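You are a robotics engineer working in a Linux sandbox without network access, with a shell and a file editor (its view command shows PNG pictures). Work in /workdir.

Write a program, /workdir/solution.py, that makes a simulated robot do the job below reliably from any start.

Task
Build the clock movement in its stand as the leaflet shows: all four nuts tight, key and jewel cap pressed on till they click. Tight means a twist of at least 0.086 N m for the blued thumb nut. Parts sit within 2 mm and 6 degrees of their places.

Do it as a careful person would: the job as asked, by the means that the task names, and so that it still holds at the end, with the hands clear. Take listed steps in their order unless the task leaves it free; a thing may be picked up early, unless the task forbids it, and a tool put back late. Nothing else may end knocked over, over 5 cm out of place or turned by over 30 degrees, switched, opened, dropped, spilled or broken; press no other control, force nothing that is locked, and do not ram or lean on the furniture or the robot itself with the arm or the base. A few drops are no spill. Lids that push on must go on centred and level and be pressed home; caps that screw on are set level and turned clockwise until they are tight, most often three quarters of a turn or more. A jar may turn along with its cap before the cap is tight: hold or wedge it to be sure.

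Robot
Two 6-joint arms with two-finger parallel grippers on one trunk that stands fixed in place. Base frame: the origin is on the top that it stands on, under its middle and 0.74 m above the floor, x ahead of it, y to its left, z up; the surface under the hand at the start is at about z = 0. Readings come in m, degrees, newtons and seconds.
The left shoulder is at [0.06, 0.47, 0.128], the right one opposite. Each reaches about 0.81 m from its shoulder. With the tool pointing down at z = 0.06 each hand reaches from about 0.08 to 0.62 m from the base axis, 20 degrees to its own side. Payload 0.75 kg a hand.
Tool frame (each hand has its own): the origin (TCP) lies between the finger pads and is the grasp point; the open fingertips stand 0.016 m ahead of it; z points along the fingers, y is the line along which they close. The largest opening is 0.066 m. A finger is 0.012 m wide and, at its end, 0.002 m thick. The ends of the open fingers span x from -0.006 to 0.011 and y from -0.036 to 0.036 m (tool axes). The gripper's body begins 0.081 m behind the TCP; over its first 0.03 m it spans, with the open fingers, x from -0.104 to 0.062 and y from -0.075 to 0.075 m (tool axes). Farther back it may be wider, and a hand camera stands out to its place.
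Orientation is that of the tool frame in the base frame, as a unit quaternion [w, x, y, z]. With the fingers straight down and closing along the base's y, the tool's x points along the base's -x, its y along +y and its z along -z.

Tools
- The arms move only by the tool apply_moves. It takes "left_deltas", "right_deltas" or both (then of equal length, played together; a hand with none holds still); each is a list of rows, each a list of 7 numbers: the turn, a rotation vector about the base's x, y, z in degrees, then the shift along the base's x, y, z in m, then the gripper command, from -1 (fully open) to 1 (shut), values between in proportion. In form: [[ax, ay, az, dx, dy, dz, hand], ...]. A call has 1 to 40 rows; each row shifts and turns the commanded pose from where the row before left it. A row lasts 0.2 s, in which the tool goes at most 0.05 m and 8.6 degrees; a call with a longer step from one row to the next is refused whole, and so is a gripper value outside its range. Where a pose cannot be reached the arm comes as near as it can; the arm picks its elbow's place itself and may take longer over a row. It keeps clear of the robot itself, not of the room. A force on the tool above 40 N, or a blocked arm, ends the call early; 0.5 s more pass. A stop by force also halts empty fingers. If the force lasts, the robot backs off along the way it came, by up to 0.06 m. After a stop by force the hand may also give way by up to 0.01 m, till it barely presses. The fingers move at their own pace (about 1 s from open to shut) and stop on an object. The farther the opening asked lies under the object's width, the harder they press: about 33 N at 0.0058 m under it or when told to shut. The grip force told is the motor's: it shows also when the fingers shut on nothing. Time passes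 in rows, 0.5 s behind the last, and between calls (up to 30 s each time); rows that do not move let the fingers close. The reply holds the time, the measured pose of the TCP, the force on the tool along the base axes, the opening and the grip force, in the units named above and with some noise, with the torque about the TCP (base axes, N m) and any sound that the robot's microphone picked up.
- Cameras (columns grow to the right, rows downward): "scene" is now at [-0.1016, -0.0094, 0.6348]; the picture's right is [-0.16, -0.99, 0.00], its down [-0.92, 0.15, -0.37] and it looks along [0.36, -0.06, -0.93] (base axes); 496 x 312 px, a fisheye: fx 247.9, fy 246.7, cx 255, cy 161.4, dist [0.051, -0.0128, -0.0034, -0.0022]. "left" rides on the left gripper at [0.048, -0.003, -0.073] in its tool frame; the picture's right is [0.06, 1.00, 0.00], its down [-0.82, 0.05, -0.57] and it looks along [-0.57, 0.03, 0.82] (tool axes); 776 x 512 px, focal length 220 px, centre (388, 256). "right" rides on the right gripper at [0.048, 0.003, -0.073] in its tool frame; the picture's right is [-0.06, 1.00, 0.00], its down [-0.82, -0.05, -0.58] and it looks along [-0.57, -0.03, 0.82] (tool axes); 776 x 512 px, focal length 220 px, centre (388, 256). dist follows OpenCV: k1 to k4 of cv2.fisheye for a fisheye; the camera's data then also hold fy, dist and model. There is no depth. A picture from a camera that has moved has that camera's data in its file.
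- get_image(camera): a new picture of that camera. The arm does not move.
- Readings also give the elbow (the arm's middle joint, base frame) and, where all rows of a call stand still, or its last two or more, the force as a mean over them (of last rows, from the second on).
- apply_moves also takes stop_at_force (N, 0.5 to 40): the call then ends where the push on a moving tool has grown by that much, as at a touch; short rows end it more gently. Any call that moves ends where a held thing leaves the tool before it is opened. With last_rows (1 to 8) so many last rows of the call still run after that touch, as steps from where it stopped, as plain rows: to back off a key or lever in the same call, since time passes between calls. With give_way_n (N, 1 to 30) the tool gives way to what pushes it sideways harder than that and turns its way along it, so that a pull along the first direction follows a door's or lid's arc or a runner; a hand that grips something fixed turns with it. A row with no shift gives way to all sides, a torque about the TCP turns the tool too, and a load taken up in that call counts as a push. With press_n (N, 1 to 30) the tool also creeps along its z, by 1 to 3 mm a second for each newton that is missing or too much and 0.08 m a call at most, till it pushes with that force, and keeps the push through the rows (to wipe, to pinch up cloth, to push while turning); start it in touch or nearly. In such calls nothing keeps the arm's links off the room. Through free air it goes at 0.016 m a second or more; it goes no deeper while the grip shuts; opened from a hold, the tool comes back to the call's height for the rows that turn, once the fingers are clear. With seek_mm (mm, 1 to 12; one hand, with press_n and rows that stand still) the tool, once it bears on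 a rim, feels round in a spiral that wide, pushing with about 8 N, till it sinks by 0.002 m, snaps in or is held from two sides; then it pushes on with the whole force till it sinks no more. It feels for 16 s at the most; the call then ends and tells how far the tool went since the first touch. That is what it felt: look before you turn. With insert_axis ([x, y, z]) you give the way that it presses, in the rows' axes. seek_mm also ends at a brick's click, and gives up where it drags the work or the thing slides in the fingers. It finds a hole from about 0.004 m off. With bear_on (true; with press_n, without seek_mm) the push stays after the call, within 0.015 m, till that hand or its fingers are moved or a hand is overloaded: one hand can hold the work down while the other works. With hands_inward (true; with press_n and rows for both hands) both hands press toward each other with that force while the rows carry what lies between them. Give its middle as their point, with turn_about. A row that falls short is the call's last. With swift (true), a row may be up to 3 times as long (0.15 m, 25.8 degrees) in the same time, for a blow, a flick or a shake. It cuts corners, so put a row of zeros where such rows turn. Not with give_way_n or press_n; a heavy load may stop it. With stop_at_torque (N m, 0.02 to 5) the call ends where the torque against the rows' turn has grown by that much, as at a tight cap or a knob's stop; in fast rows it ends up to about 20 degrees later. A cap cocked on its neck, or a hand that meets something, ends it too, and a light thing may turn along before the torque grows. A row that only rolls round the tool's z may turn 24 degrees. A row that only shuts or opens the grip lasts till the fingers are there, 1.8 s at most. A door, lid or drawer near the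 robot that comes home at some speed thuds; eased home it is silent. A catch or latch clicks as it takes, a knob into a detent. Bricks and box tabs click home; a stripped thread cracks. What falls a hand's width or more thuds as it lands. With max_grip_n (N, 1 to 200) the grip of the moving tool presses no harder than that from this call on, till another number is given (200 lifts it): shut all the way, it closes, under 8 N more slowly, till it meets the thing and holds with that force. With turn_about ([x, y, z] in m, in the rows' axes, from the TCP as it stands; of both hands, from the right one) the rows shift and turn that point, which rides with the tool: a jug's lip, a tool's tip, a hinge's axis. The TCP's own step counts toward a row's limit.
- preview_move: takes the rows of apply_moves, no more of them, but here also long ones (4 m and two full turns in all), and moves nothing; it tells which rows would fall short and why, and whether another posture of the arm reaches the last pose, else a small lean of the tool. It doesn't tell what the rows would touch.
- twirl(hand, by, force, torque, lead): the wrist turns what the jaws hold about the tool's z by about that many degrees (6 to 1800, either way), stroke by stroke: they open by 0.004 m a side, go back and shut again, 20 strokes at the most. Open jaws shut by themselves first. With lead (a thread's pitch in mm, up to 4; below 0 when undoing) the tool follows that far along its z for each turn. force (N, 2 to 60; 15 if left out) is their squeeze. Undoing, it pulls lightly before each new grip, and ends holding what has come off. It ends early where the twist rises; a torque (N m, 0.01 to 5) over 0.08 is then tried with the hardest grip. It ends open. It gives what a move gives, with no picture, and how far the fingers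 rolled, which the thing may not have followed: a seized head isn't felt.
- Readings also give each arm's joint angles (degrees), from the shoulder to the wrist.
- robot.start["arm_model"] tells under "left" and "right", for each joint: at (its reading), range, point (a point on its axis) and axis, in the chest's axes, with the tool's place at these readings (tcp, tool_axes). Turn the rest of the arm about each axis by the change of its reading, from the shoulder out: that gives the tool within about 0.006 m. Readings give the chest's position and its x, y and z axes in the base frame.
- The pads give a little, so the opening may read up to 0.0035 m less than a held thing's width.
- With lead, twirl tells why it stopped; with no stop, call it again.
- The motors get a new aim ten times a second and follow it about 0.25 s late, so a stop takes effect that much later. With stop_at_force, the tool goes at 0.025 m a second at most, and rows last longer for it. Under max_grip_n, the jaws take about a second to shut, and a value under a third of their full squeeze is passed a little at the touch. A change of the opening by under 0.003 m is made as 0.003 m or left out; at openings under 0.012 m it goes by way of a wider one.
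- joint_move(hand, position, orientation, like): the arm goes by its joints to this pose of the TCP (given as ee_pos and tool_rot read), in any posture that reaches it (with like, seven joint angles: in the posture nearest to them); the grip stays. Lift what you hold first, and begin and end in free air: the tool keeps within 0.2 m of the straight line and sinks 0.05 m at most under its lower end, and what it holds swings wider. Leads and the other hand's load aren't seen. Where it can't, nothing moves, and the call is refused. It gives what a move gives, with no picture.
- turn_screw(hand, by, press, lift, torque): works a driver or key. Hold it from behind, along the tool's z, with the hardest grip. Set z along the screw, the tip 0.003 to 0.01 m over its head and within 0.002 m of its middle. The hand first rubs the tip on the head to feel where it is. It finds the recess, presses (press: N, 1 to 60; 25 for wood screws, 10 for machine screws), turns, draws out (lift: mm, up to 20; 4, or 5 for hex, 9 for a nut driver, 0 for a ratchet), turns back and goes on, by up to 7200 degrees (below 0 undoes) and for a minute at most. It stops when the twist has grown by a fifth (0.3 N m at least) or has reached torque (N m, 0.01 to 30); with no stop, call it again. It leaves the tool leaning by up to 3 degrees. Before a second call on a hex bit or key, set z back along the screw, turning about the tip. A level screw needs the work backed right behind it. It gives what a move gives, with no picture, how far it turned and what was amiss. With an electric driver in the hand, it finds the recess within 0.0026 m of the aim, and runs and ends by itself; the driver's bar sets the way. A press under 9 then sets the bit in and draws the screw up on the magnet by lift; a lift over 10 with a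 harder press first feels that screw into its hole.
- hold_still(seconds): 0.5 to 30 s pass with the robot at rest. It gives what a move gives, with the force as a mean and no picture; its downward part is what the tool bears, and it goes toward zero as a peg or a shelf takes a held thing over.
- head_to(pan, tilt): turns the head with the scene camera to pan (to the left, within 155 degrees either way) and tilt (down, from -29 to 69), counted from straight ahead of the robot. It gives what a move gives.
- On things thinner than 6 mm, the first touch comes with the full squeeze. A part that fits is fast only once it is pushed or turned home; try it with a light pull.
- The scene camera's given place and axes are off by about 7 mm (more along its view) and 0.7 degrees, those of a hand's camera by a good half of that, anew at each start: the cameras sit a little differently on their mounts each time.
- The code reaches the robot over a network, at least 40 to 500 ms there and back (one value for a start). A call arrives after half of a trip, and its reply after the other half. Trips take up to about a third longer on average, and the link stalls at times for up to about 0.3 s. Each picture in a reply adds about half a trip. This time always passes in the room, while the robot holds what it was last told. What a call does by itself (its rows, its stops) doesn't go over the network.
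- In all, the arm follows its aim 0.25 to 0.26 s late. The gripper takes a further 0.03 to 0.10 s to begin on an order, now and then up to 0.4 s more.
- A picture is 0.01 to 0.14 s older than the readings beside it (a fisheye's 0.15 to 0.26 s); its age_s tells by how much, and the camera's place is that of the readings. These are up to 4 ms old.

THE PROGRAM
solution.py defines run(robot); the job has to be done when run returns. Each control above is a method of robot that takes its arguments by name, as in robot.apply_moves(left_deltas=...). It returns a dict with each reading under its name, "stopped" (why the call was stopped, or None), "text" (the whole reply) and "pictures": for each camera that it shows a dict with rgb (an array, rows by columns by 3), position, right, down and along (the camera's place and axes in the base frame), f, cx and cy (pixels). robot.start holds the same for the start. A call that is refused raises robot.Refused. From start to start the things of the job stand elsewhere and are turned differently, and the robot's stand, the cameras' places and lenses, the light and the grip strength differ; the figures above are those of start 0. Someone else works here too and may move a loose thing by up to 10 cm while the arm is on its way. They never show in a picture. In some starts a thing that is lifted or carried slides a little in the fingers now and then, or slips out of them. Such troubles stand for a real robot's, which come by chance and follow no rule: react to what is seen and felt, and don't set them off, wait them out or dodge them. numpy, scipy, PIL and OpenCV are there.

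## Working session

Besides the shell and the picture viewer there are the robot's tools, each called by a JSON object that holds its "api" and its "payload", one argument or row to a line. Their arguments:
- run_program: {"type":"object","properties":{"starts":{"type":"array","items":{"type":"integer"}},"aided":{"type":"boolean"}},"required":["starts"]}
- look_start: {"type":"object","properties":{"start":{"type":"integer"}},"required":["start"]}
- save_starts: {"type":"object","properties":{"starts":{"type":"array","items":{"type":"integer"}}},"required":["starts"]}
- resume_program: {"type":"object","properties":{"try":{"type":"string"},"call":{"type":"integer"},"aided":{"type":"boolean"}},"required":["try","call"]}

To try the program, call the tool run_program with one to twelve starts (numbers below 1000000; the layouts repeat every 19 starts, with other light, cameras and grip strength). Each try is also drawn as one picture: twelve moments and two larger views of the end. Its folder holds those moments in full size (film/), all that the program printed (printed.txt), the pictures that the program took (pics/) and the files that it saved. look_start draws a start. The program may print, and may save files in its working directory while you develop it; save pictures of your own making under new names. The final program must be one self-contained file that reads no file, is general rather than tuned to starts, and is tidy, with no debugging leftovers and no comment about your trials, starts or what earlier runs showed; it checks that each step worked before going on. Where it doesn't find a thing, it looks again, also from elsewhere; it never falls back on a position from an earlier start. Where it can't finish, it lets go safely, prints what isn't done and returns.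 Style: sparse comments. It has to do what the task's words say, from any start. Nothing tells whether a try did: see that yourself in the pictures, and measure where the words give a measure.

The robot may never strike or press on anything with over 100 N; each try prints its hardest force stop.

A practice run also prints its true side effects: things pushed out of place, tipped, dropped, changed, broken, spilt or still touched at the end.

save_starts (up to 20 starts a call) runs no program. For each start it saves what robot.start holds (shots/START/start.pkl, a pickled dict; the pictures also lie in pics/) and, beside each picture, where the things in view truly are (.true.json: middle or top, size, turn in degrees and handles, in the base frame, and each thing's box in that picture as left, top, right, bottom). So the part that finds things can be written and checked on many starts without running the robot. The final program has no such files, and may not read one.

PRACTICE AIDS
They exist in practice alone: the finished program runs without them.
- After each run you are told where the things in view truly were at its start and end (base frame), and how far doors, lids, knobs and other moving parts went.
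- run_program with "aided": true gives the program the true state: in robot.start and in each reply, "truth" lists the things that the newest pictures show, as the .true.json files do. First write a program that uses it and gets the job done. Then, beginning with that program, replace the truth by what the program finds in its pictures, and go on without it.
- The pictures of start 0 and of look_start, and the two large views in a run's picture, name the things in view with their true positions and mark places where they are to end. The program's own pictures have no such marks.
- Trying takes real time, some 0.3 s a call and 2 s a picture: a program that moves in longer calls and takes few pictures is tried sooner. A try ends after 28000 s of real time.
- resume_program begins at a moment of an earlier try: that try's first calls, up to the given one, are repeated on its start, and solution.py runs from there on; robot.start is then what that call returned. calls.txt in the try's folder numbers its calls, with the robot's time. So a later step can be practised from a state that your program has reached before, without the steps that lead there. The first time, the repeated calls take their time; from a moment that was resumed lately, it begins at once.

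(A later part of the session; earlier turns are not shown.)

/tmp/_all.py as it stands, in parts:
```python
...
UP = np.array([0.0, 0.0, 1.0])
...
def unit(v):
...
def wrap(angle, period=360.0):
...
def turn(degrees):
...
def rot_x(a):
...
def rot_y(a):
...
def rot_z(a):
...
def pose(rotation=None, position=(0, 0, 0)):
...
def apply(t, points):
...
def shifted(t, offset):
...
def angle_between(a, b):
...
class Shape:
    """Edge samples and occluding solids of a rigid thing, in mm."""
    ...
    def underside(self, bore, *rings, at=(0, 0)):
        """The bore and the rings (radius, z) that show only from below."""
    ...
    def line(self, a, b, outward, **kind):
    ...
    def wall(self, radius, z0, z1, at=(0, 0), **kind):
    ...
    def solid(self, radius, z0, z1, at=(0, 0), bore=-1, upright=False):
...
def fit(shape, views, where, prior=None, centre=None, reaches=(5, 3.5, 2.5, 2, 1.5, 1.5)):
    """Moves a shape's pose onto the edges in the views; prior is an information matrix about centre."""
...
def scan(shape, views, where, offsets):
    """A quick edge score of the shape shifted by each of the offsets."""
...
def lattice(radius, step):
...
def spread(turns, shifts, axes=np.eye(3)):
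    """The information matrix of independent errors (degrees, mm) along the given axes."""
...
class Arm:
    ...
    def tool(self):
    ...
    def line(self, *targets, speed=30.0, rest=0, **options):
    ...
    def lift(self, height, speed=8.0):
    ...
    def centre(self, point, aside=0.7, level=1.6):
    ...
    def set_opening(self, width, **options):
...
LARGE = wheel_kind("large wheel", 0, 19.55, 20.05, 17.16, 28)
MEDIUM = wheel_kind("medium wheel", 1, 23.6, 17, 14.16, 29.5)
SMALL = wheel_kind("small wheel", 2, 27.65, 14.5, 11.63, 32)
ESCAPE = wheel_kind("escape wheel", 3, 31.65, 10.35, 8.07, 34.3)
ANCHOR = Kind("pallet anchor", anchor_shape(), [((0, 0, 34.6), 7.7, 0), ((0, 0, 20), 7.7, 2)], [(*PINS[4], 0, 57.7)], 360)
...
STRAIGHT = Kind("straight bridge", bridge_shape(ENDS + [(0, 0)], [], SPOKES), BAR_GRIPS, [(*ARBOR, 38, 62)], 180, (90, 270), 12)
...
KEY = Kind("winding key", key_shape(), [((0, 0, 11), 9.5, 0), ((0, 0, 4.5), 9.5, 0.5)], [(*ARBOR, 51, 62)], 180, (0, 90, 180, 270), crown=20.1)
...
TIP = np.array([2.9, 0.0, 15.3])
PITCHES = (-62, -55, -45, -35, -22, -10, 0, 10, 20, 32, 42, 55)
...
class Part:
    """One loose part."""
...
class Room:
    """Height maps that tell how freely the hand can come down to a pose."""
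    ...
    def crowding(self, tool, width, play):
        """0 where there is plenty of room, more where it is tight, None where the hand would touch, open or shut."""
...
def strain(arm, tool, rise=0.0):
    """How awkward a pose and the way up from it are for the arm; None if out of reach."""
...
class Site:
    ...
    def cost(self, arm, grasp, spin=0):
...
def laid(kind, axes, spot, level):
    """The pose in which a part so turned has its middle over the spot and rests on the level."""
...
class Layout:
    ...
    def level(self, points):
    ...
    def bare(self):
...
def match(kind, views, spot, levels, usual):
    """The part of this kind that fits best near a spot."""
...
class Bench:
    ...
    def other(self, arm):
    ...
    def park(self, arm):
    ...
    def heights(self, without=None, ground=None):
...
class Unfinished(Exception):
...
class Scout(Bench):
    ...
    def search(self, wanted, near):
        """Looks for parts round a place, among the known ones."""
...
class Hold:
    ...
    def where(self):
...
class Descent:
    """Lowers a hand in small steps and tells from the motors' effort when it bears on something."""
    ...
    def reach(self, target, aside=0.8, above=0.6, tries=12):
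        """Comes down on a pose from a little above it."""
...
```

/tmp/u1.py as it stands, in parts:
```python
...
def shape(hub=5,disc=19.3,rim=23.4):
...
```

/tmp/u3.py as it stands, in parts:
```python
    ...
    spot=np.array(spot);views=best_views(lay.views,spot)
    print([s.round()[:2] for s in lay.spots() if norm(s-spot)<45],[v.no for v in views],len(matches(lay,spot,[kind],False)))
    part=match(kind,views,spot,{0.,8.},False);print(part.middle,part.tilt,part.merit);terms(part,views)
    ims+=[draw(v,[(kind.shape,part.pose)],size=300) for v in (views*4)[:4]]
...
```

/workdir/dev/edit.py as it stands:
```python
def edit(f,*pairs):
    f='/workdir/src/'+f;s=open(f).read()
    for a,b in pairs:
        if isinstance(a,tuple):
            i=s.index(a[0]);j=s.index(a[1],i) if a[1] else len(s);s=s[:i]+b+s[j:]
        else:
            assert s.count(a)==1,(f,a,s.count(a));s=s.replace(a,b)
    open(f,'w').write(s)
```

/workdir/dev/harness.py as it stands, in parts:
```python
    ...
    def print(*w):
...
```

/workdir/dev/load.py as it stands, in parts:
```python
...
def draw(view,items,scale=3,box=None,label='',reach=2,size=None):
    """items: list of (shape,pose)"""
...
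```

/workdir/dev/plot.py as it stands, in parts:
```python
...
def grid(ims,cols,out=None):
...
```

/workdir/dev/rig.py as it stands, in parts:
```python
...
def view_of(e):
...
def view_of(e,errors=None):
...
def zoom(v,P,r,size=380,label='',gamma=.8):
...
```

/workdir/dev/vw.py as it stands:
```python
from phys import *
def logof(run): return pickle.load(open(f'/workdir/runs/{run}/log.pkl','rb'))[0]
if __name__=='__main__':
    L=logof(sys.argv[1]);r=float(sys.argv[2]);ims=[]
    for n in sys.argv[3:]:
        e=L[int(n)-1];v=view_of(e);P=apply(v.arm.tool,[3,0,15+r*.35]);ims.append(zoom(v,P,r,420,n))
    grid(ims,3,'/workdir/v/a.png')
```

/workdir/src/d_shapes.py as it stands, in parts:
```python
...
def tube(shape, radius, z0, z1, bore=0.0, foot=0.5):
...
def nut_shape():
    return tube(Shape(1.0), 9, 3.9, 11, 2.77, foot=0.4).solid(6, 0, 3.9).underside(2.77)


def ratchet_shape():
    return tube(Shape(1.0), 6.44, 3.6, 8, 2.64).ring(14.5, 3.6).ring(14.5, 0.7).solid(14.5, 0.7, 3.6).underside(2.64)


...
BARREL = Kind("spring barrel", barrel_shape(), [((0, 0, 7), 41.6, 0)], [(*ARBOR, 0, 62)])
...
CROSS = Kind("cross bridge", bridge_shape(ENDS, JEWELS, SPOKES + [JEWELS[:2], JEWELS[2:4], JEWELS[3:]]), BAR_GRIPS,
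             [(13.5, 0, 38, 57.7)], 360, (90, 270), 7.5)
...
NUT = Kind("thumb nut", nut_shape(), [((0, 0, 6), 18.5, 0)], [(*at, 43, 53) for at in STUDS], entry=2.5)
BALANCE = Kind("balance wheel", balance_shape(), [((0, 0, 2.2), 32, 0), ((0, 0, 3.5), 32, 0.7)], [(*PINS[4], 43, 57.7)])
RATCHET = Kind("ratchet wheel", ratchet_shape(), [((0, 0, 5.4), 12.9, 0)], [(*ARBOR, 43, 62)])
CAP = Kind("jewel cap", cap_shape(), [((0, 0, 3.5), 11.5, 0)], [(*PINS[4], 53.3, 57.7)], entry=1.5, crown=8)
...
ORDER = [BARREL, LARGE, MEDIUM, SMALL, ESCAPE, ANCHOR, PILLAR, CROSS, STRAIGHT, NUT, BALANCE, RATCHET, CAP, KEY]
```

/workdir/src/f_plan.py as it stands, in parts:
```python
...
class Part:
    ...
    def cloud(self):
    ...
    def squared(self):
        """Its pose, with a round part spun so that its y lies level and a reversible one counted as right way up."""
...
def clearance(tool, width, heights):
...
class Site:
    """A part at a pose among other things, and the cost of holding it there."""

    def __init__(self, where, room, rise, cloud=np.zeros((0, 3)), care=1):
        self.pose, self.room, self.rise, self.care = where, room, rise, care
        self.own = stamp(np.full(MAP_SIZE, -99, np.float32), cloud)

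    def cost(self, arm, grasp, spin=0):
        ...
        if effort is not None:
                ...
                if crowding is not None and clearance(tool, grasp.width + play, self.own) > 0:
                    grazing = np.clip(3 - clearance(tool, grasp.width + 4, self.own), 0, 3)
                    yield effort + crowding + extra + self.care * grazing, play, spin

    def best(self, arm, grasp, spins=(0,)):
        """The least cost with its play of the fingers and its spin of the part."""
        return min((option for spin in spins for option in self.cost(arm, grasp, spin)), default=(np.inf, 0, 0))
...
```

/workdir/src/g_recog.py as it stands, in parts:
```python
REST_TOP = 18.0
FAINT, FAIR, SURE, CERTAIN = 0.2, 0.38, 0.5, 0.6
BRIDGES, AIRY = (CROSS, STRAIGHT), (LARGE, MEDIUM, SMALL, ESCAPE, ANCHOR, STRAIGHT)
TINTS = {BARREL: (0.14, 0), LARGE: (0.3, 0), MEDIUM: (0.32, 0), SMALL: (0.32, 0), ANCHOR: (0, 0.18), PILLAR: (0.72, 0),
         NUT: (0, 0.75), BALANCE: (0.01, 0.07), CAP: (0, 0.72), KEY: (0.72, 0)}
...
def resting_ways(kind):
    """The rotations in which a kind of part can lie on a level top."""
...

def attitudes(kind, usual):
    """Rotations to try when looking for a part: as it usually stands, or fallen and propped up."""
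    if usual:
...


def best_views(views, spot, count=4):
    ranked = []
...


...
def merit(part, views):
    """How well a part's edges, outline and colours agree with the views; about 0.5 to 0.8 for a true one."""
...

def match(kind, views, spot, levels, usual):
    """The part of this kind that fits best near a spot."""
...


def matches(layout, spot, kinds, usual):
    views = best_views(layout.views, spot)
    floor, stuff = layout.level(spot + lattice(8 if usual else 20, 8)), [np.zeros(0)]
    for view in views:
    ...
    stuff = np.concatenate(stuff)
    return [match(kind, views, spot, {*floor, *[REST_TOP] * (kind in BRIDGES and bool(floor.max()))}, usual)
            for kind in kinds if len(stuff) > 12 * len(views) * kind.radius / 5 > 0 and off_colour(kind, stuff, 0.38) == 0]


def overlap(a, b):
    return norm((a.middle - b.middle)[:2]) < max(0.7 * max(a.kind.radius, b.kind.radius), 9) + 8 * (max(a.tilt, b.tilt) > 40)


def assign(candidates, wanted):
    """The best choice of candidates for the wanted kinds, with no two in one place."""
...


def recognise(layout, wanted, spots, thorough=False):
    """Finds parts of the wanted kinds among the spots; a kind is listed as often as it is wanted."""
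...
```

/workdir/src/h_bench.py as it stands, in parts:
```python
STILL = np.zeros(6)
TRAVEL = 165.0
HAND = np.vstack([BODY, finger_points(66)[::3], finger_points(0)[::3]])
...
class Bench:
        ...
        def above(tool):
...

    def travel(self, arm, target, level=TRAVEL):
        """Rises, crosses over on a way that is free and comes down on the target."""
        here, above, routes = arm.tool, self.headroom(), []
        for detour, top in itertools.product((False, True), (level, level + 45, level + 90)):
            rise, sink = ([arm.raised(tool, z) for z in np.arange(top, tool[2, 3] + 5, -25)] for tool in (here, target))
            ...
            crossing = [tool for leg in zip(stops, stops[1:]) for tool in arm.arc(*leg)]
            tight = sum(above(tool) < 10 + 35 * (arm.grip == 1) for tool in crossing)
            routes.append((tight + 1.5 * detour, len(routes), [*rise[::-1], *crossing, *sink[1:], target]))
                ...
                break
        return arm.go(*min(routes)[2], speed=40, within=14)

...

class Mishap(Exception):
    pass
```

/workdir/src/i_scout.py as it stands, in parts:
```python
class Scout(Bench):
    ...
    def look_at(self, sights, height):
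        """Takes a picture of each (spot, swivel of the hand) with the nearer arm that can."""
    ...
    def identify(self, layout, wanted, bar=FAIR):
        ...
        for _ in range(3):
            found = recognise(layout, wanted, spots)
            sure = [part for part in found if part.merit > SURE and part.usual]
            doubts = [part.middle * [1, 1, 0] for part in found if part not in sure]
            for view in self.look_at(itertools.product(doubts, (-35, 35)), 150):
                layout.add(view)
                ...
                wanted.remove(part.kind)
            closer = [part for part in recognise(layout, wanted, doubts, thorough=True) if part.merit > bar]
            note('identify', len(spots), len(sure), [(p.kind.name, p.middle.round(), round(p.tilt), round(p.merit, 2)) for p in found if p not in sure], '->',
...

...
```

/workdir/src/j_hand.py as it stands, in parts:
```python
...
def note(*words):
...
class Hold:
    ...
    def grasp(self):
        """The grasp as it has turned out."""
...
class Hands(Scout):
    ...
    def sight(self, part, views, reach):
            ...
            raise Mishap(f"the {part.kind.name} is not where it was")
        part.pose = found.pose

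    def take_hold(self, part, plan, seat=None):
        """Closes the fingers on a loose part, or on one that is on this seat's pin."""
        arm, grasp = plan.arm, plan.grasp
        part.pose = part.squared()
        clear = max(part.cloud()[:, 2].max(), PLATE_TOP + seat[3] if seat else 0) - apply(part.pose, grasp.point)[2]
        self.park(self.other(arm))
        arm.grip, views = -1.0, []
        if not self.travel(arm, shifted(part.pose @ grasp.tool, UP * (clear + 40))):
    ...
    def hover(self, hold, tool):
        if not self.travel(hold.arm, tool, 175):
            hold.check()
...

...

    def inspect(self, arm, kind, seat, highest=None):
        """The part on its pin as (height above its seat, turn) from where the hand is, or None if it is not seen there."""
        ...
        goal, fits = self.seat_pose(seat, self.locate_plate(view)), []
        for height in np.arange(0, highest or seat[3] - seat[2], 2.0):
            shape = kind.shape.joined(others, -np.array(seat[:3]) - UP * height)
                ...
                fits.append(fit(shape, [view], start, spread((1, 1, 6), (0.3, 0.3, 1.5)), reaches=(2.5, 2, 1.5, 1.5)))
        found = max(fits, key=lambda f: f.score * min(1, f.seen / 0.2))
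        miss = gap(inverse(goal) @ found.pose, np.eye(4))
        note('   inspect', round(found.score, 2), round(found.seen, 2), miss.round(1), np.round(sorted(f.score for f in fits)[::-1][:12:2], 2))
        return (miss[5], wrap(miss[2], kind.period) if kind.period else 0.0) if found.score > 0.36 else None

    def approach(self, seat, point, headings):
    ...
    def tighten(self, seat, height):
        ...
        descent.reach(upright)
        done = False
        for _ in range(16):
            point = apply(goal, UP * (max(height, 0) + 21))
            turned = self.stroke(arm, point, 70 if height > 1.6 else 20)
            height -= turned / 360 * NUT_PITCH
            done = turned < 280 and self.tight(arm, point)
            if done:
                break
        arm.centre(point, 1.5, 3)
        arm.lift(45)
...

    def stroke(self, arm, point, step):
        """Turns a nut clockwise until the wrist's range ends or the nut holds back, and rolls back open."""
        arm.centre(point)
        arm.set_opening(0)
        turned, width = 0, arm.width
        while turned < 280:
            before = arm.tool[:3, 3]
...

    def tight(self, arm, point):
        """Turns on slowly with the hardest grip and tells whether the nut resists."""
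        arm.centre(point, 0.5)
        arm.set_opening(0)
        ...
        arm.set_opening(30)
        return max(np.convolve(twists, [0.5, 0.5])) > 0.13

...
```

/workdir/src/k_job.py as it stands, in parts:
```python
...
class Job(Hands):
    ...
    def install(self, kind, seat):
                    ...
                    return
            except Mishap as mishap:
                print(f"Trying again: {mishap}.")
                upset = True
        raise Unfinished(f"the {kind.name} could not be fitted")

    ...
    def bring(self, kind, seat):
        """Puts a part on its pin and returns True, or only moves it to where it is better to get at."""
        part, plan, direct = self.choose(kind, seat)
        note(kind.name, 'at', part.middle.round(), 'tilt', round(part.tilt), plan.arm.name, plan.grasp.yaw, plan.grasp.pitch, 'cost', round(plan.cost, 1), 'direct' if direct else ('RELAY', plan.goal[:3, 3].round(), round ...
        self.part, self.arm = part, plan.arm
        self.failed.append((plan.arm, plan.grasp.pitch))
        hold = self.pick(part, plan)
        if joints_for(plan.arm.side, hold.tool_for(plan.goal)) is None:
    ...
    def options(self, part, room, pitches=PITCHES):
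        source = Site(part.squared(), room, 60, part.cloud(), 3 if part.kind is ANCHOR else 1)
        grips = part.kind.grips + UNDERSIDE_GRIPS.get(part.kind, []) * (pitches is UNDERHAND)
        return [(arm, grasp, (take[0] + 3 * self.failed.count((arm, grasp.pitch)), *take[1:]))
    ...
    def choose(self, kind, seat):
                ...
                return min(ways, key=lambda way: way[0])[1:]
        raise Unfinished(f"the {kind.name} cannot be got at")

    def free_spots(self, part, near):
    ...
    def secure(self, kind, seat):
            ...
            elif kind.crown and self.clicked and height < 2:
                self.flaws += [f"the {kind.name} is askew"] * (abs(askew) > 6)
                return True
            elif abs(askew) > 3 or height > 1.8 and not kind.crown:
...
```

```bash
cd /workdir/dev; python - <<'E'
from edit import edit
edit('d_shapes.py',
 ("""    return tube(Shape(1.0), 9, 3.9, 11, 2.77, foot=0.4).solid(6, 0, 3.9).underside(2.77)""",
  """    shape = tube(Shape(1.0), 9, 3.9, 11, 2.77, foot=0.4).solid(6, 0, 3.9).wall(6, 0.3, 3.6, face=-UP)
    return shape.underside(3.3, (6, 0), (6, 3.9), (9, 3.9))"""),
 ("""solid(14.5, 0.7, 3.6).underside(2.64)""","""solid(14.5, 0.7, 3.6).underside(2.64, (5.5, 0))"""))
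edit('k_job.py',
 ("""                self.flaws += [f"the {kind.name} is askew"] * (abs(askew) > 6)
""","""                if abs(askew) > 6:
                    self.flaws.append(f"the {kind.name} is askew")
"""))
E
cat > /tmp/f1.py <<'E'
import sys,re;sys.path.insert(0,'/workdir/dev')
from vw import *
KN={k.name:k for k in ORDER}
def both(kind,views,where):
    out=[]
    for flip in (0,1):
        w=where@pose(rot_x(180),2*kind.middle) if flip else where
        offsets=np.vstack([lattice(3.2,0.8)+UP*dz for dz in(-3,0,3)])
        sc=scan(kind.shape,views,w,offsets).reshape(3,-1)
        fs=[fit(kind.shape,views,shifted(w,offsets.reshape(3,-1,3)[k,sc[k].argmax()]),spread((1,1,4),(10,10,2))) for k in range(3)]
        out.append(max(fs,key=lambda f:f.score))
    return out
ims=[]
for run in sys.argv[1:]:
    L=logof(run);lines=open(f'/workdir/runs/{run}/notes.txt').read().split('\n');row=[]
    for i,l in enumerate(lines):
        m=re.match(r'\[\d+s (\d+)p \d+m\] (.*) at \[(.*?)\] tilt (\d+) .*',l)
        if not m or m[2] not in KN: continue
        kind=KN[m[2]]
        if kind not in (BARREL,CROSS,NUT,BALANCE,RATCHET,CAP) or int(m[4])>3 or 'sight' not in lines[i+1] or 'sight' not in lines[i+2]: continue
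        n=int(re.match(r'\[\d+s (\d+)p',lines[i+2])[1]);views=[view_of(L[k-1]) for k in (n-1,n)]
        mid=np.array(m[3].split(),float)
        ways=[pose(rot_z(y),mid-kind.middle) for y in (range(0,360,6) if kind.period else [0])]
        offs=lattice(8,0.8);sc=np.array([scan(kind.shape,views,w,offs) for w in ways]);a,b=np.unravel_index(sc.argmax(),sc.shape)
        w=fit(kind.shape,views,shifted(ways[a],offs[b]),spread((.3,.3,4),(10,10,1))).pose
        u,d=both(kind,views,w);row.append(f'{kind.name[:3]}{n} {u.score:.2f}/{d.score:.2f}'+('!!' if d.score>u.score-.03 else ''))
    print(run,' '.join(row),flush=True)
E
timeout 550 python -u /tmp/f1.py 034_start1 034_start6 034_start2 034_start3 032_start0 032_start9 032_start15 032_start16 032_start17 032_start18
```

```text
034_start1 spr59 0.70/0.61 cro190 0.65/0.66!! thu220 0.86/0.46 thu229 0.81/0.44 thu237 0.87/0.46 thu245 0.67/0.71!! thu264 0.84/0.45 bal274 0.85/0.69 rat280 0.54/0.43 rat289 0.50/0.37 rat298 0.42/0.36 rat306 0.52/0.37 rat314 0.51/0.46 jew321 0.76/0.48
034_start6 spr59 0.75/0.60 spr68 0.76/0.61 cro231 0.50/0.42 thu243 0.74/0.43 thu252 0.71/0.41 thu260 0.50/0.57!! thu265 0.73/0.38 thu273 0.54/0.57!! thu292 0.73/0.41 bal302 0.82/0.68 rat308 0.64/0.46 jew314 0.76/0.48 jew323 0.71/0.45
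034_start2 spr67 0.81/0.66 cro147 0.61/0.58!! cro158 0.58/0.53 cro168 0.61/0.60!! thu216 0.86/0.46 thu224 0.81/0.44 thu232 0.79/0.43 thu240 0.86/0.48 bal259 0.78/0.63 rat265 0.53/0.48 jew530 0.77/0.47
034_start3 spr62 0.76/0.57 spr71 0.74/0.61 cro159 0.69/0.64 thu171 0.89/0.49 thu180 0.85/0.47 thu188 0.82/0.43 thu196 0.88/0.48 thu214 0.83/0.45 bal224 0.77/0.69 bal274 0.80/0.72 rat280 0.53/0.42 jew286 0.73/0.45 jew295 0.78/0.47
032_start0 spr61 0.69/0.59 cro123 0.58/0.49 thu135 0.73/0.38 thu143 0.82/0.43 thu151 0.79/0.39 thu159 0.83/0.45 bal169 0.81/0.66 rat175 0.53/0.46 rat184 0.56/0.46 jew190 0.80/0.48
032_start9 spr61 0.44/0.37 spr69 0.87/0.66 cro155 0.76/0.66 thu167 0.89/0.49 thu175 0.82/0.44 thu183 0.75/0.41 thu191 0.84/0.45 bal201 0.82/0.77 rat207 0.62/0.47 jew213 0.73/0.48
032_start15 spr59 0.76/0.61 cro123 0.59/0.54 thu135 0.79/0.42 thu143 0.83/0.45 thu151 0.80/0.44 thu159 0.87/0.51 thu167 0.85/0.49 thu175 0.80/0.47 bal185 0.87/0.73 rat191 0.63/0.43 jew197 0.80/0.47
032_start16 spr59 0.34/0.30 spr67 0.66/0.46 cro133 0.74/0.68 thu145 0.88/0.48 thu153 0.83/0.45 thu161 0.84/0.47 thu169 0.85/0.47 bal179 0.87/0.71 bal183 0.87/0.73 rat189 0.57/0.46 jew195 0.79/0.50
032_start17 spr65 0.66/0.55 cro147 0.49/0.42 thu159 0.76/0.45 thu167 0.73/0.43 thu175 0.78/0.46 thu183 0.68/0.39 bal193 0.78/0.62 rat208 0.42/0.33 jew214 0.77/0.51
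032_start18 cro125 0.61/0.57 thu137 0.83/0.46 thu145 0.81/0.44 thu153 0.80/0.44 thu161 0.81/0.46 bal178 0.83/0.67 rat184 0.52/0.40 jew190 0.78/0.50
```

```bash
cd /workdir/dev; cat > /tmp/f2.py <<'E'
exec(open('/tmp/f1.py').read().split('ims=[]')[0])
ims=[]
for run,n,mid in (('034_start1',245,(104,-261,4)),('034_start6',273,None),('034_start6',260,None)):
    L=logof(run);views=[view_of(L[k-1]) for k in (n-1,n)];kind=NUT
    if mid is None:
        l=[l for l in open(f'/workdir/runs/{run}/notes.txt') if re.match(rf'\[\d+s {n-2}p .* at \[',l)][0];mid=re.search(r'at \[(.*?)\]',l)[1].split()
    w=pose(None,np.array(mid,float)-kind.middle);offs=lattice(8,0.8);w=fit(kind.shape,views,shifted(w,offs[scan(kind.shape,views,w,offs).argmax()]),spread((.3,.3,4),(10,10,1))).pose
    u,d=both(kind,views,w);print(u.score,d.score,apply(u.pose,kind.middle),apply(d.pose,kind.middle))
    ims+=[zoom(views[1],apply(d.pose,kind.middle),14,400,''),draw(views[1],[(kind.shape,d.pose)],size=400),draw(views[1],[(kind.shape,u.pose)],size=400)]
grid(ims,3,'/workdir/v/a.png')
E
python /tmp/f2.py
```

```text
0.6740329492214927 0.7054921468013333 [ 103.99 -261.7     4.07] [ 103.95 -261.54    7.53]
0.5406110810413202 0.567903935348655 [ 465.9  -239.86    2.88] [ 466.26 -239.7     6.13]
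0.5043948841736823 0.5691786241770095 [ 537.54 -291.42    2.64] [ 538.16 -291.28    5.57]
```

View /workdir/v/a.png

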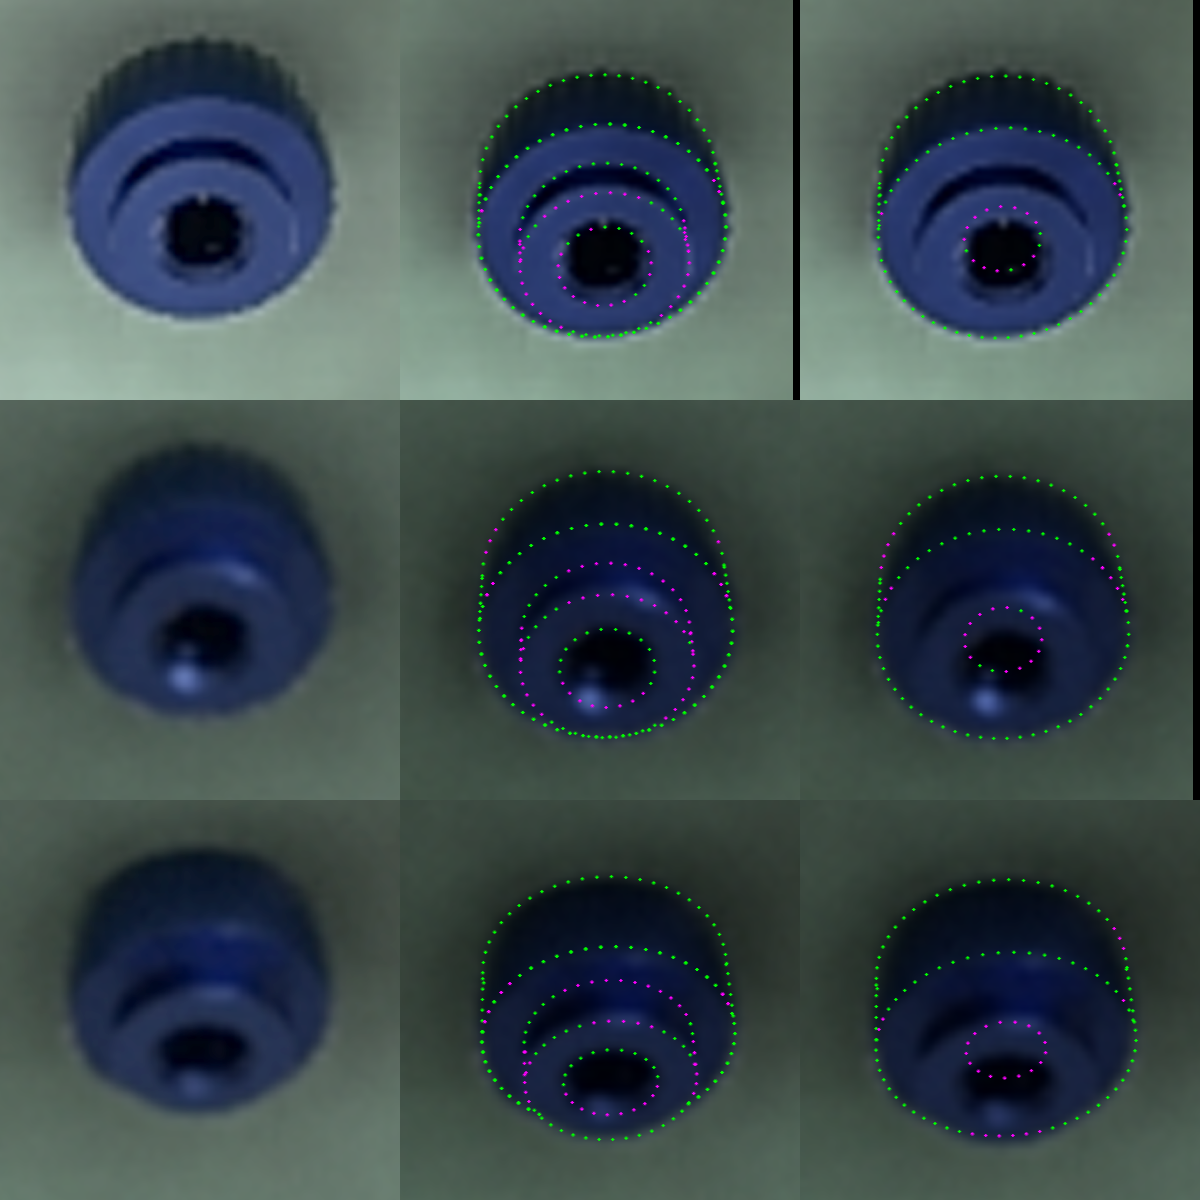

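```bash
cd /workdir; cat runs/032_*/notes.txt runs/034_*/notes.txt | grep inspect | awk '{s=$5; e=$6; m=e/0.25; if(m>1)m=1; printf "%.2f %s %s\n", s*m, s, e}' | sort -n | awk '$1<0.46' | tr '\n' ';'; echo; python dev/slips.py 032 034 | cut -c1-170 | tail -22
```

```text
0.12 0.12 0.69;0.12 0.14 0.22;0.13 0.13 0.75;0.13 0.13 0.84;0.14 0.14 0.74;0.14 0.14 0.74;0.14 0.14 0.77;0.14 0.14 0.77;0.15 0.15 0.73;0.15 0.15 0.73;0.16 0.16 0.73;0.16 0.16 0.74;0.16 0.16 0.74;0.16 0.16 0.74;0.16 0.16 0.76;0.16 0.16 0.82;0.16 0.16 0.86;0.16 0.16 0.88;0.17 0.17 0.34;0.17 0.17 0.69;0.17 0.17 0.83;0.17 0.17 0.83;0.17 0.17 0.88;0.18 0.18 0.73;0.18 0.18 0.77;0.18 0.18 0.78;0.18 0.18 0.88;0.19 0.19 0.33;0.19 0.19 0.82;0.19 0.19 0.83;0.20 0.2 0.71;0.21 0.21 0.8;0.21 0.21 0.8;0.23 0.23 0.74;0.23 0.23 0.8;0.23 0.39 0.15;0.25 0.25 0.59;0.25 0.25 0.81;0.26 0.26 0.3;0.26 0.44 0.15;0.27 0.52 0.13;0.28 0.46 0.15;0.28 0.47 0.15;0.28 0.47 0.15;0.28 0.59 0.12;0.28 0.63 0.11;0.28 0.64 0.11;0.29 0.48 0.15;0.29 0.49 0.15;0.29 0.56 0.13;0.30 0.5 0.15;0.30 0.57 0.13;0.30 0.58 0.13;0.30 0.63 0.12;0.31 0.31 0.3;0.31 0.39 0.2;0.31 0.45 0.17;0.32 0.44 0.18;0.32 0.47 0.17;0.32 0.47 0.17;0.32 0.47 0.17;0.32 0.47 0.17;0.33 0.48 0.17;0.33 0.51 0.16;0.34 0.39 0.22;0.41 0.41 0.3;0.41 0.41 0.71;0.41 0.41 0.72;0.43 0.43 0.71;0.44 0.44 0.6;0.44 0.44 0.72;0.44 0.44 0.73;
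032_start0 ratchet wheel [357 173 14] tilt 0 left 0 0 | [357 176 67] -> [354 177 14] tilt 0 left 330 10 6 p
032_start0 winding key [231 342 6] tilt 90 left 90 -62 | [231 351 29] -> [231 342 6] tilt 90 left 90 -55 6 p
032_start18 winding key [151 -3 5] tilt 107 left 90 -80 | [149 -11 92] -> [137 -10 5] tilt 90 right 90 -62 6 p
032_start18 winding key [137 -10 5] tilt 90 right 90 -62 | [139 -8 55] -> [152 5 5] tilt 91 left 90 -62 8 p
032_start9 spring barrel [105 -23 10] tilt 0 right 120 10 | reach -> [ 57 -94 10] tilt 0 right 165 0 6 p
032_start9 escape wheel [204 264 19] tilt 1 left 270 32 | reach -> [211 256 9] tilt 76 left 210 -35 8 p
032_start9 escape wheel [211 256 9] tilt 76 left 210 -35 | reach -> [199 252 8] tilt 76 left 195 -22 8 p
034_start1 thumb nut [ 75 -258 7] tilt 0 right 75 10 | [ 75 -261 66] -> [367 28 5] tilt 0 left 195 10 6 p
034_start1 ratchet wheel [453 241 5] tilt 0 left 315 10 | [450 243 37] -> [452 239 5] tilt 0 left 15 -10 6 p
034_start1 ratchet wheel [452 239 5] tilt 0 left 300 20 | reach -> [456 225 5] tilt 0 left 30 -22 6 p
034_start11 straight bridge [432 38 21] tilt 0 left 270 10 | [419 37 174] -> [388 35 12] tilt 1 left 270 0 8 p
034_start11 ratchet wheel [230 150 11] tilt 34 left 75 10 | [219 153 66] -> [234 154 13] tilt 1 left 300 0 6 p
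034_start2 cross bridge [387 -34 18] tilt 2 right 90 0 | reach -> [386 -34 17] tilt 3 right 270 -10 8 p
034_start2 cross bridge [381 -43 15] tilt 17 right 270 20 | [362 -41 71] -> [380 -35 14] tilt 16 right 90 -22 13 p
034_start2 ratchet wheel [474 228 8] tilt 0 left 45 0 | [299 51 137] -> [383 42 12] tilt 19 left 45 10 134 p
034_start2 ratchet wheel [383 42 12] tilt 19 left 45 10 | reach -> [2484s 528p 2272m] PRINT SKIPPED the ratch 125 p
034_start3 balance wheel [259 277 14] tilt 1 left 0 20 | [291 120 197] -> [167 249 14] tilt 0 left 30 32 47 p
034_start7 pallet anchor [378 255 18] tilt 0 left 315 20 | reach -> [731s 162p 564m] PRINT SKIPPED the pallet  46 p
```

```bash
cd /workdir; for f in runs/032_*/notes.txt runs/034_*/notes.txt; do awk -v f=$f '/ at \[/{k=$4" "$5} /inspect/{s=$5; e=$6; m=e/0.25; if(m>1)m=1; if(s>0.36 && s*m<0.45) {sub(/\] \[.*/,""); print substr(f,6,11), k, $0}}' $f; done | cut -c1-130 | awk '{c[$1" "$2]++; if(c[$1" "$2]<=2) print}'
```

```text
032_start0/ escape wheel [458s 89p 355m]    inspect 0.44 0.72 [-0.3  0.1 -0.  -0.1 -0.1 -0.3
032_start15 escape wheel [401s 89p 369m]    inspect 0.44 0.73 [-0.1  0.3  0.   0.   0.   0. 
032_start15 ratchet wheel [1520s 195p 1693m]    inspect 0.41 0.71 [-0.4 -0.6 -0.   0.3  0.1 -0.2
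032_start17 ratchet wheel [1484s 212p 1568m]    inspect 0.43 0.71 [ 0.   0.  -0.  -0.3 -0.2 -0.7
032_start18 ratchet wheel [1465s 188p 1493m]    inspect 0.41 0.72 [-0.5 -0.1  0.1 -0.3 -0.3 -0.6
034_start1/ pallet anchor [396s 101p 396m]    inspect 0.47 0.15 [-0.4  0.1 15.1  0.   0.1 41.9
034_start1/ pallet anchor [398s 102p 397m]    inspect 0.48 0.15 [-0.7 -0.  13.7 -0.   0.1 40.8
034_start2/ ratchet wheel [1652s 268p 1705m]    inspect 0.41 0.3 [ 1.1  0.1 -0.2  0.2 -0.7 -2.6
034_start6/ pillar at [573s 142p 631m]    inspect 0.44 0.6 [-0.1  0.3 -0.   0.1 -0.1 -0.2
```

```bash
cd /workdir/dev; python - <<'E'
from edit import edit
edit('j_hand.py',
 # flip check
 ("""        part.pose = found.pose

    def take_hold""","""        part.pose = found.pose
        if len(views) > 1 and part.kind in FLIP_MARGINS and abs(part.tilt - 90) > 70:
            flipped = overturned(part, views)
            note('   flipped', round(flipped.score, 2))
            if flipped.score > found.score + FLIP_MARGINS[part.kind] * np.sign(90 - part.tilt):
                part.pose = flipped.pose
                raise Surprise(f"the {part.kind.name} lies the other way up")

    def take_hold"""),
 ("""np.arange(0, highest or seat[3] - seat[2], 2.0)""","""np.arange(0, min(seat[3] - seat[2], highest), 2.0)"""),
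 ("""def inspect(self, arm, kind, seat, highest=None)""","""def inspect(self, arm, kind, seat, highest=17)"""),
 ("""        found = max(fits, key=lambda f: f.score * min(1, f.seen / 0.2))
""","""        scores = [found.score * min(1, found.seen / 0.25) for found in fits]
        found = fits[np.argmax(scores)]
"""),
 ("""        return (miss[5], wrap(miss[2], kind.period) if kind.period else 0.0) if found.score > 0.36 else None
""","""        if max(scores) < 0.34 or miss[5] < -2 and kind is not NUT:
            return None
        return miss[5], wrap(miss[2], kind.period) if kind.period else 0.0
"""),
 ("""        done = False
        for _ in range(16):
""","""        twists = [0.0]
        for _ in range(16):
"""),
 ("""            done = turned < 280 and self.tight(arm, point)
            if done:
                break
""","""            twists.append(self.twist(arm, point) if turned < 280 else 0.0)
            done = twists[-1] > 0.17 or min(twists[-2:]) > 0.125
            if done or height < -2.5:
                break
"""),
 ("""        arm.centre(point)
        arm.set_opening(0)
        turned, width""","""        arm.centre(point)
        arm.centre(point, 1.5, 2.5)
        arm.set_opening(0)
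        turned, width"""),
 ("""    def tight(self, arm, point):
        \"\"\"Turns on slowly with the hardest grip and tells whether the nut resists.\"\"\"
""","""    def twist(self, arm, point):
        \"\"\"Turns on slowly with the hardest grip and tells how hard the nut resists, in N m.\"\"\"
"""),
 ("""[0.5, 0.5])) > 0.13""","""[0.5, 0.5]))"""),
 ("""        if not self.travel(hold.arm, tool, 175):""","""        if not self.travel(hold.arm, tool, CARRY, 22):"""),
)
edit('h_bench.py',
 ("""TRAVEL = 165.0""","""TRAVEL, CARRY = 165.0, 115.0"""),
 ("""    def travel(self, arm, target, level=TRAVEL):""","""    def travel(self, arm, target, level=TRAVEL, speed=40):"""),
 ("""(level, level + 45, level + 90))""","""np.arange(level, 260, 30))"""),
 ("""speed=40, within=14)""","""speed=speed, within=14)"""),
 ("""class Mishap(Exception):
    pass""","""class Mishap(Exception):
    pass


class Surprise(Mishap):
    \"\"\"A part lies otherwise than it was thought to; its pose has been put right.\"\"\""""),
)
edit('f_plan.py',
 ("""                    grazing = np.clip(3 - clearance(tool, grasp.width + 4, self.own), 0, 3)
                    yield effort + crowding + extra + self.care * grazing, play, spin
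""","""                    grazing = np.clip(3 - clearance(tool, grasp.width + 4, self.own), 0, 3)
                    if self.topples:
                        grazing = 3 * grazing + np.clip(6 - clearance(tool, grasp.width + play, self.own), 0, 3)
                    yield effort + crowding + extra + grazing, play, spin
"""),
 ("""cloud=np.zeros((0, 3)), care=1):
        self.pose, self.room, self.rise, self.care = where, room, rise, care""","""cloud=np.zeros((0, 3)), topples=False):
        self.pose, self.room, self.rise, self.topples = where, room, rise, topples"""))
edit('k_job.py',
 ("""        source = Site(part.squared(), room, 60, part.cloud(), 3 if part.kind is ANCHOR else 1)
""","""        cloud = part.cloud()
        foot = cloud[cloud[:, 2].argmin()]
        sunk = UP * np.clip(self.layout.level(foot + lattice(4, 4)).min() - foot[2], 0, 5)
        source = Site(shifted(part.squared(), sunk), room, 60, cloud + sunk, part.kind is ANCHOR and part.tilt < 10)
"""),
 ("""            except Mishap as mishap:
                print(f"Trying again: {mishap}.")
                upset = True
""","""            except Mishap as mishap:
                print(f"Trying again: {mishap}.")
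                upset = not isinstance(mishap, Surprise)
"""))
edit('g_recog.py',
 ("""BRIDGES, AIRY = (CROSS, STRAIGHT), (LARGE, MEDIUM, SMALL, ESCAPE, ANCHOR, STRAIGHT)
""","""BRIDGES, AIRY = (CROSS, STRAIGHT), (LARGE, MEDIUM, SMALL, ESCAPE, ANCHOR, STRAIGHT, RATCHET)
FLIP_MARGINS = {BARREL: 0.02, CROSS: 0.05, NUT: -0.12, BALANCE: 0.02, RATCHET: 0.02, CAP: -0.12}
"""),
 ("""def overlap(a, b):""","""def overturned(part, views):
    \"\"\"The best fit of a flat-lying part the other way up.\"\"\"
    shape, offsets, fits = part.kind.shape, lattice(3.2, 0.8), []
    for rise in (-3, 0, 3):
        where = shifted(part.pose @ pose(rot_x(180), 2 * part.kind.middle), UP * rise)
        fits.append(fit(shape, views, shifted(where, offsets[scan(shape, views, where, offsets).argmax()]), spread((1, 1, 4), (10, 10, 2))))
    return max(fits, key=lambda found: found.score)


def overlap(a, b):"""))
E
grep -n "travel(" ../src/*.py | cut -c1-160
```

```text
../src/h_bench.py:49:            self.travel(arm, home)
../src/h_bench.py:67:    def travel(self, arm, target, level=TRAVEL, speed=40):
../src/h_bench.py:127:                if not self.travel(arm, aimed(arm, middle, hand_axes(heading(middle - shoulder(arm.side)) - 40 * arm.side, 20), 210, 125))
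../src/h_bench.py:155:                if self.travel(arm, looks.pop(int(np.argmax(gains))), 140):
../src/i_scout.py:30:                if self.travel(arm, poses[arm].pop(nearest), 125):
../src/j_hand.py:148:        if not self.travel(arm, shifted(part.pose @ grasp.tool, UP * (clear + 40))):
../src/j_hand.py:210:        if not self.travel(hold.arm, tool, CARRY, 22):
../src/j_hand.py:311:        self.travel(arm, arm.raised(tool, tool[2, 3] + 35))
../src/k_job.py:159:                self.travel(arm, tool)
```

```bash
cd /workdir/dev; python - <<'E'
from edit import edit
edit('h_bench.py',
 ("""TRAVEL, CARRY = 165.0, 115.0""","""TRAVEL, CARRY = 165.0, 105.0"""),
 ("""level=TRAVEL, speed=40):""","""level=TRAVEL, margin=10, speed=40):"""),
 ("""above(tool) < 10 + 35 * (arm.grip == 1) for""","""above(tool) < margin for"""),
 ("""np.arange(level, 260, 30))""","""np.arange(level, 260, 25))"""))
edit('j_hand.py',
 ("""        if not self.travel(hold.arm, tool, CARRY, 22):""","""        hang = apply(tool, TIP)[2] - apply(tool @ hold.pose, hold.kind.cloud)[:, 2].min()
        if not self.travel(hold.arm, tool, CARRY, 26 + max(hang, 0), 28):"""))
E
```

```text
(no output)
```

```bash
cd /workdir/dev; python - <<'E'
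from edit import edit
edit('g_recog.py',
 (("def attitudes(kind, usual):","def best_views"),'''def attitudes(kind, stage):
    """Rotations to try when looking for a part: as it usually stands, as it may have fallen, or propped up anyhow."""
    if stage == USUAL:
        way = rot_x(90) if kind is KEY else np.eye(3)
        return [rot_z(yaw) @ way for yaw in range(0, 360 if kind is KEY else kind.period, 10) or [0]]
    if stage == FALLEN:
        ways = resting_ways(kind) + [rot_y(tilt) for tilt in (15, 32) if not kind.period]
        ways += [turn(18 * rot_z(side)[0]) @ rot_x(90) for side in range(0, 360, 90) if kind is KEY]
    elif kind.period:
        ways = [turn(lean * rot_z(side)[0]) @ way for way in resting_ways(kind) for lean in (13, 28) for side in range(0, 360, 45)]
    else:
        ways = [rot_y(tilt) for tilt in range(45, 180, 12)]
    return [rot_z(yaw) @ way for way in ways for yaw in (range(0, 360, 15) if kind.period or abs(way[2, 2]) < 0.99 else [0])]


'''),
 (("def match(kind","def matches("),'''def match(kind, views, spot, levels, stage):
    """The part of this kind that fits best near a spot."""
    offsets, starts = lattice(9 + kind.radius / 2.5, 1.5), []
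    for axes, level in itertools.product(attitudes(kind, stage), levels):
        where = laid(kind, axes, spot, level)
        for some in (views[:3], views[:1]) if stage == USUAL and not kind.period else (views[:3],):
            scores = scan(kind.shape, some, where, offsets)
            starts.append((scores.max(), len(starts), shifted(where, offsets[scores.argmax()])))
    prior = spread((0.5, 0.5, 6), (5, 5, 1)) if stage == USUAL else spread(6, (5, 5, 2.5))
    parts = [Part(kind, fit(kind.shape, views, where, prior).pose) for *_, where in sorted(starts)[::-1][:2 + 4 * stage]]
    for part in parts:
        part.merit, part.usual = merit(part, views) - 0.02 * stage - 0.03 * (part.tilt > 150), stage == USUAL
    return max(parts, key=lambda part: part.merit)


'''),
 ("""def matches(layout, spot, kinds, usual):""","""def matches(layout, spot, kinds, stage):"""),
 ("""lattice(8 if usual else 20, 8)""","""lattice(8 if stage == USUAL else 20, 8)"""),
 ("""    return [match(kind, views, spot, {*floor, *[REST_TOP] * (kind in BRIDGES and bool(floor.max()))}, usual)
""","""    return [match(kind, views, spot, {*floor, *[REST_TOP] * (kind in BRIDGES and bool(floor.max()))}, stage)
"""),
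 (("def recognise(",None),'''def recognise(layout, wanted, spots, bars):
    """Finds the wanted parts among the spots, trying each further stage for those that are under its bar."""
    candidates = []
    for (stage, bar), spot in itertools.product(enumerate(bars), spots):
        sure = [part for part in assign(candidates, wanted) if part.merit > bar]
        kinds = [kind for kind in ORDER if wanted.count(kind) > sum(part.kind is kind for part in sure)]
        if kinds and not covers(sure, spot):
            candidates += matches(layout, spot, kinds, stage)
    return assign(candidates, wanted)
'''),
 ("""def assign(candidates""","""def covers(parts, spot):
    return any(np.hypot(*(part.cloud() - spot)[:, :2].T).min() < 9 for part in parts)


def assign(candidates"""),
 ("""FAINT, FAIR, SURE, CERTAIN = 0.2, 0.38, 0.5, 0.6
""","""FAINT, FAIR, SURE = 0.2, 0.38, 0.5
USUAL, FALLEN, PROPPED = range(3)
QUICK, THOROUGH = (0.6, 0.43), (0.7, 0.7, 0.5)
"""))
edit('i_scout.py',
 ("recognise(layout, wanted, spots)","recognise(layout, wanted, spots, QUICK)"),
 ("recognise(layout, wanted, doubts, thorough=True)","recognise(layout, wanted, doubts, THOROUGH)"),
 ("""            for view in self.look_at(itertools.product(doubts""","""            doubts += [spot for spot in spots if len(found) < len(wanted) and not covers(found, spot)][:3]
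            for view in self.look_at(itertools.product(doubts"""))
edit('k_job.py',
 ("""        part, plan, direct = self.choose(kind, seat)
""","""        part, plan, direct = self.choose(kind, seat)
        if plan is None:
            self.drag(part)
            return False
"""),
 ("""        raise Unfinished(f"the {kind.name} cannot be got at")
""","""        return parts[0], None, False

    def drag(self, part):
        \"\"\"Draws a part that cannot be gripped toward the open mat with the shut fingertips.\"\"\"
        cloud, room = part.cloud(), Room(self.heights(part, self.layout.bare()))
        crown = cloud[np.argmax(cloud[:, 2] - np.hypot(*(cloud - part.middle)[:, :2].T))]
        tools = [pose(axes, crown - axes @ TIP) for axes in itertools.starmap(hand_axes, itertools.product(range(0, 360, 30), PITCHES))]
        costs = [(strain(arm, tool, 50), room.crowding(tool, 0, 0), 4 * tool[2, 2], arm, tool) for arm in self.arms for tool in tools]
        costs, spots = [cost for cost in costs if None not in cost[:2]], self.free_spots(part, part.middle)
        if not costs or not spots:
            raise Unfinished(f"the {part.kind.name} cannot be got at")
        *_, arm, tool = min(costs, key=lambda cost: sum(cost[:3]))
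        note('drag', part.kind.name, crown.round(), round(part.tilt), '->', spots[0], arm.name, tool[:3, 2].round(1))
        self.part, self.arm = part, arm
        self.park(self.other(arm))
        arm.grip = 1.0
        self.travel(arm, shifted(tool, UP * 50))
        descent = Descent(arm)
        for height in (15, 3, -3):
            descent.reach(shifted(tool, UP * height), 1.2, 1.5)
        arm.line(shifted(arm.tool, 35 * unit((spots[0] - crown) * [1, 1, 0])), speed=4)
        arm.lift(55)
        arm.set_opening(66)
        self.parts.remove(part)
        self.search([part.kind], part.middle)
"""))
E
sed -i 's/match(kind,views,spot,{0.,8.},False)/match(kind,views,spot,{0.,8.},2)/; s/matches(lay,spot,\[kind\],False)/[]/' /tmp/u3.py; time python -u /tmp/u3.py; cat /tmp/y2.py; python - <<'E'
import sys;sys.path.insert(0,'/workdir/dev')
from load import *
for k in ORDER: print(k.name,[round(angle_between(w[:,2],UP)) for w in resting_ways(k)],[len(attitudes(k,s)) for s in range(3)])
E
```

```text
[array([382.,  46.]), array([420.,  48.])] [285, 284, 279, 283] 0
[384.19  42.73   7.33] 161.71293603563197 0.32471107123342413
    285 0.37 0.6 spill 0.03 fill 0.98 col 0.0
    284 0.4 0.7 spill 0.07 fill 1.0 col 0.0
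    279 0.47 0.7 spill 0.04 fill 0.97 col 0.0
    283 0.54 0.65 spill 0.03 fill 0.83 col 0.0
[array([384.,  34.])] [451, 450, 447] 0
[381.25  36.57  20.11] 88.23932215858434 0.379319123043455
    451 0.47 0.58 spill 0.07 fill 0.65 col 0.0
    450 0.49 0.57 spill 0.12 fill 0.62 col 0.0
    447 0.66 0.59 spill 0.19 fill 0.37 col 0.0
[array([348., -66.])] [199, 196, 203, 197] 0
[332.2  -71.76  17.69] 86.04822984297927 0.2726796871445126
    199 0.44 0.4 spill 0.4 fill 1.0 col 0.0
    196 0.36 0.46 spill 0.2 fill 1.0 col 0.0
    203 0.44 0.53 spill 0.24 fill 1.0 col 0.0
    197 0.26 0.69 spill 0.0 fill 0.97 col 0.0
import pickle,sys
L=pickle.load(open(f'/workdir/runs/{sys.argv[1]}/log.pkl','rb'))[0]
for n in range(int(sys.argv[3]),int(sys.argv[4])+1):
    for t in L[n-1]['truth'] or []:
        if sys.argv[2] in t['name']: print(n,[round(v*1000,1) for v in t['centre']],t['yaw'],t['tilt'])
spring barrel [0, 180, 102] [1, 74, 265]
large wheel [48, 133, 0, 180] [1, 98, 265]
medium wheel [60, 135, 0, 180] [1, 98, 265]
small wheel [69, 139, 180, 0] [1, 98, 265]
escape wheel [79, 180, 0] [1, 74, 265]
pallet anchor [90, 90, 90, 90, 70, 69, 69, 63, 63, 61, 61, 155, 180, 162, 162, 158, 158, 0] [36, 432, 6912]
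pillar [90, 0, 180] [1, 74, 265]
cross bridge [0, 180, 90, 90, 90, 90] [36, 144, 2304]
straight bridge [0, 180, 90] [18, 72, 1152]
thumb nut [180, 0, 52, 90] [1, 98, 265]
balance wheel [180, 0, 90] [1, 74, 265]
ratchet wheel [0, 180, 90] [1, 74, 265]
jewel cap [180, 0, 90] [1, 74, 265]
winding key [90, 47, 0, 180] [36, 192, 1536]
real	0m32.259s
user	0m31.306s
sys	0m2.714s
```

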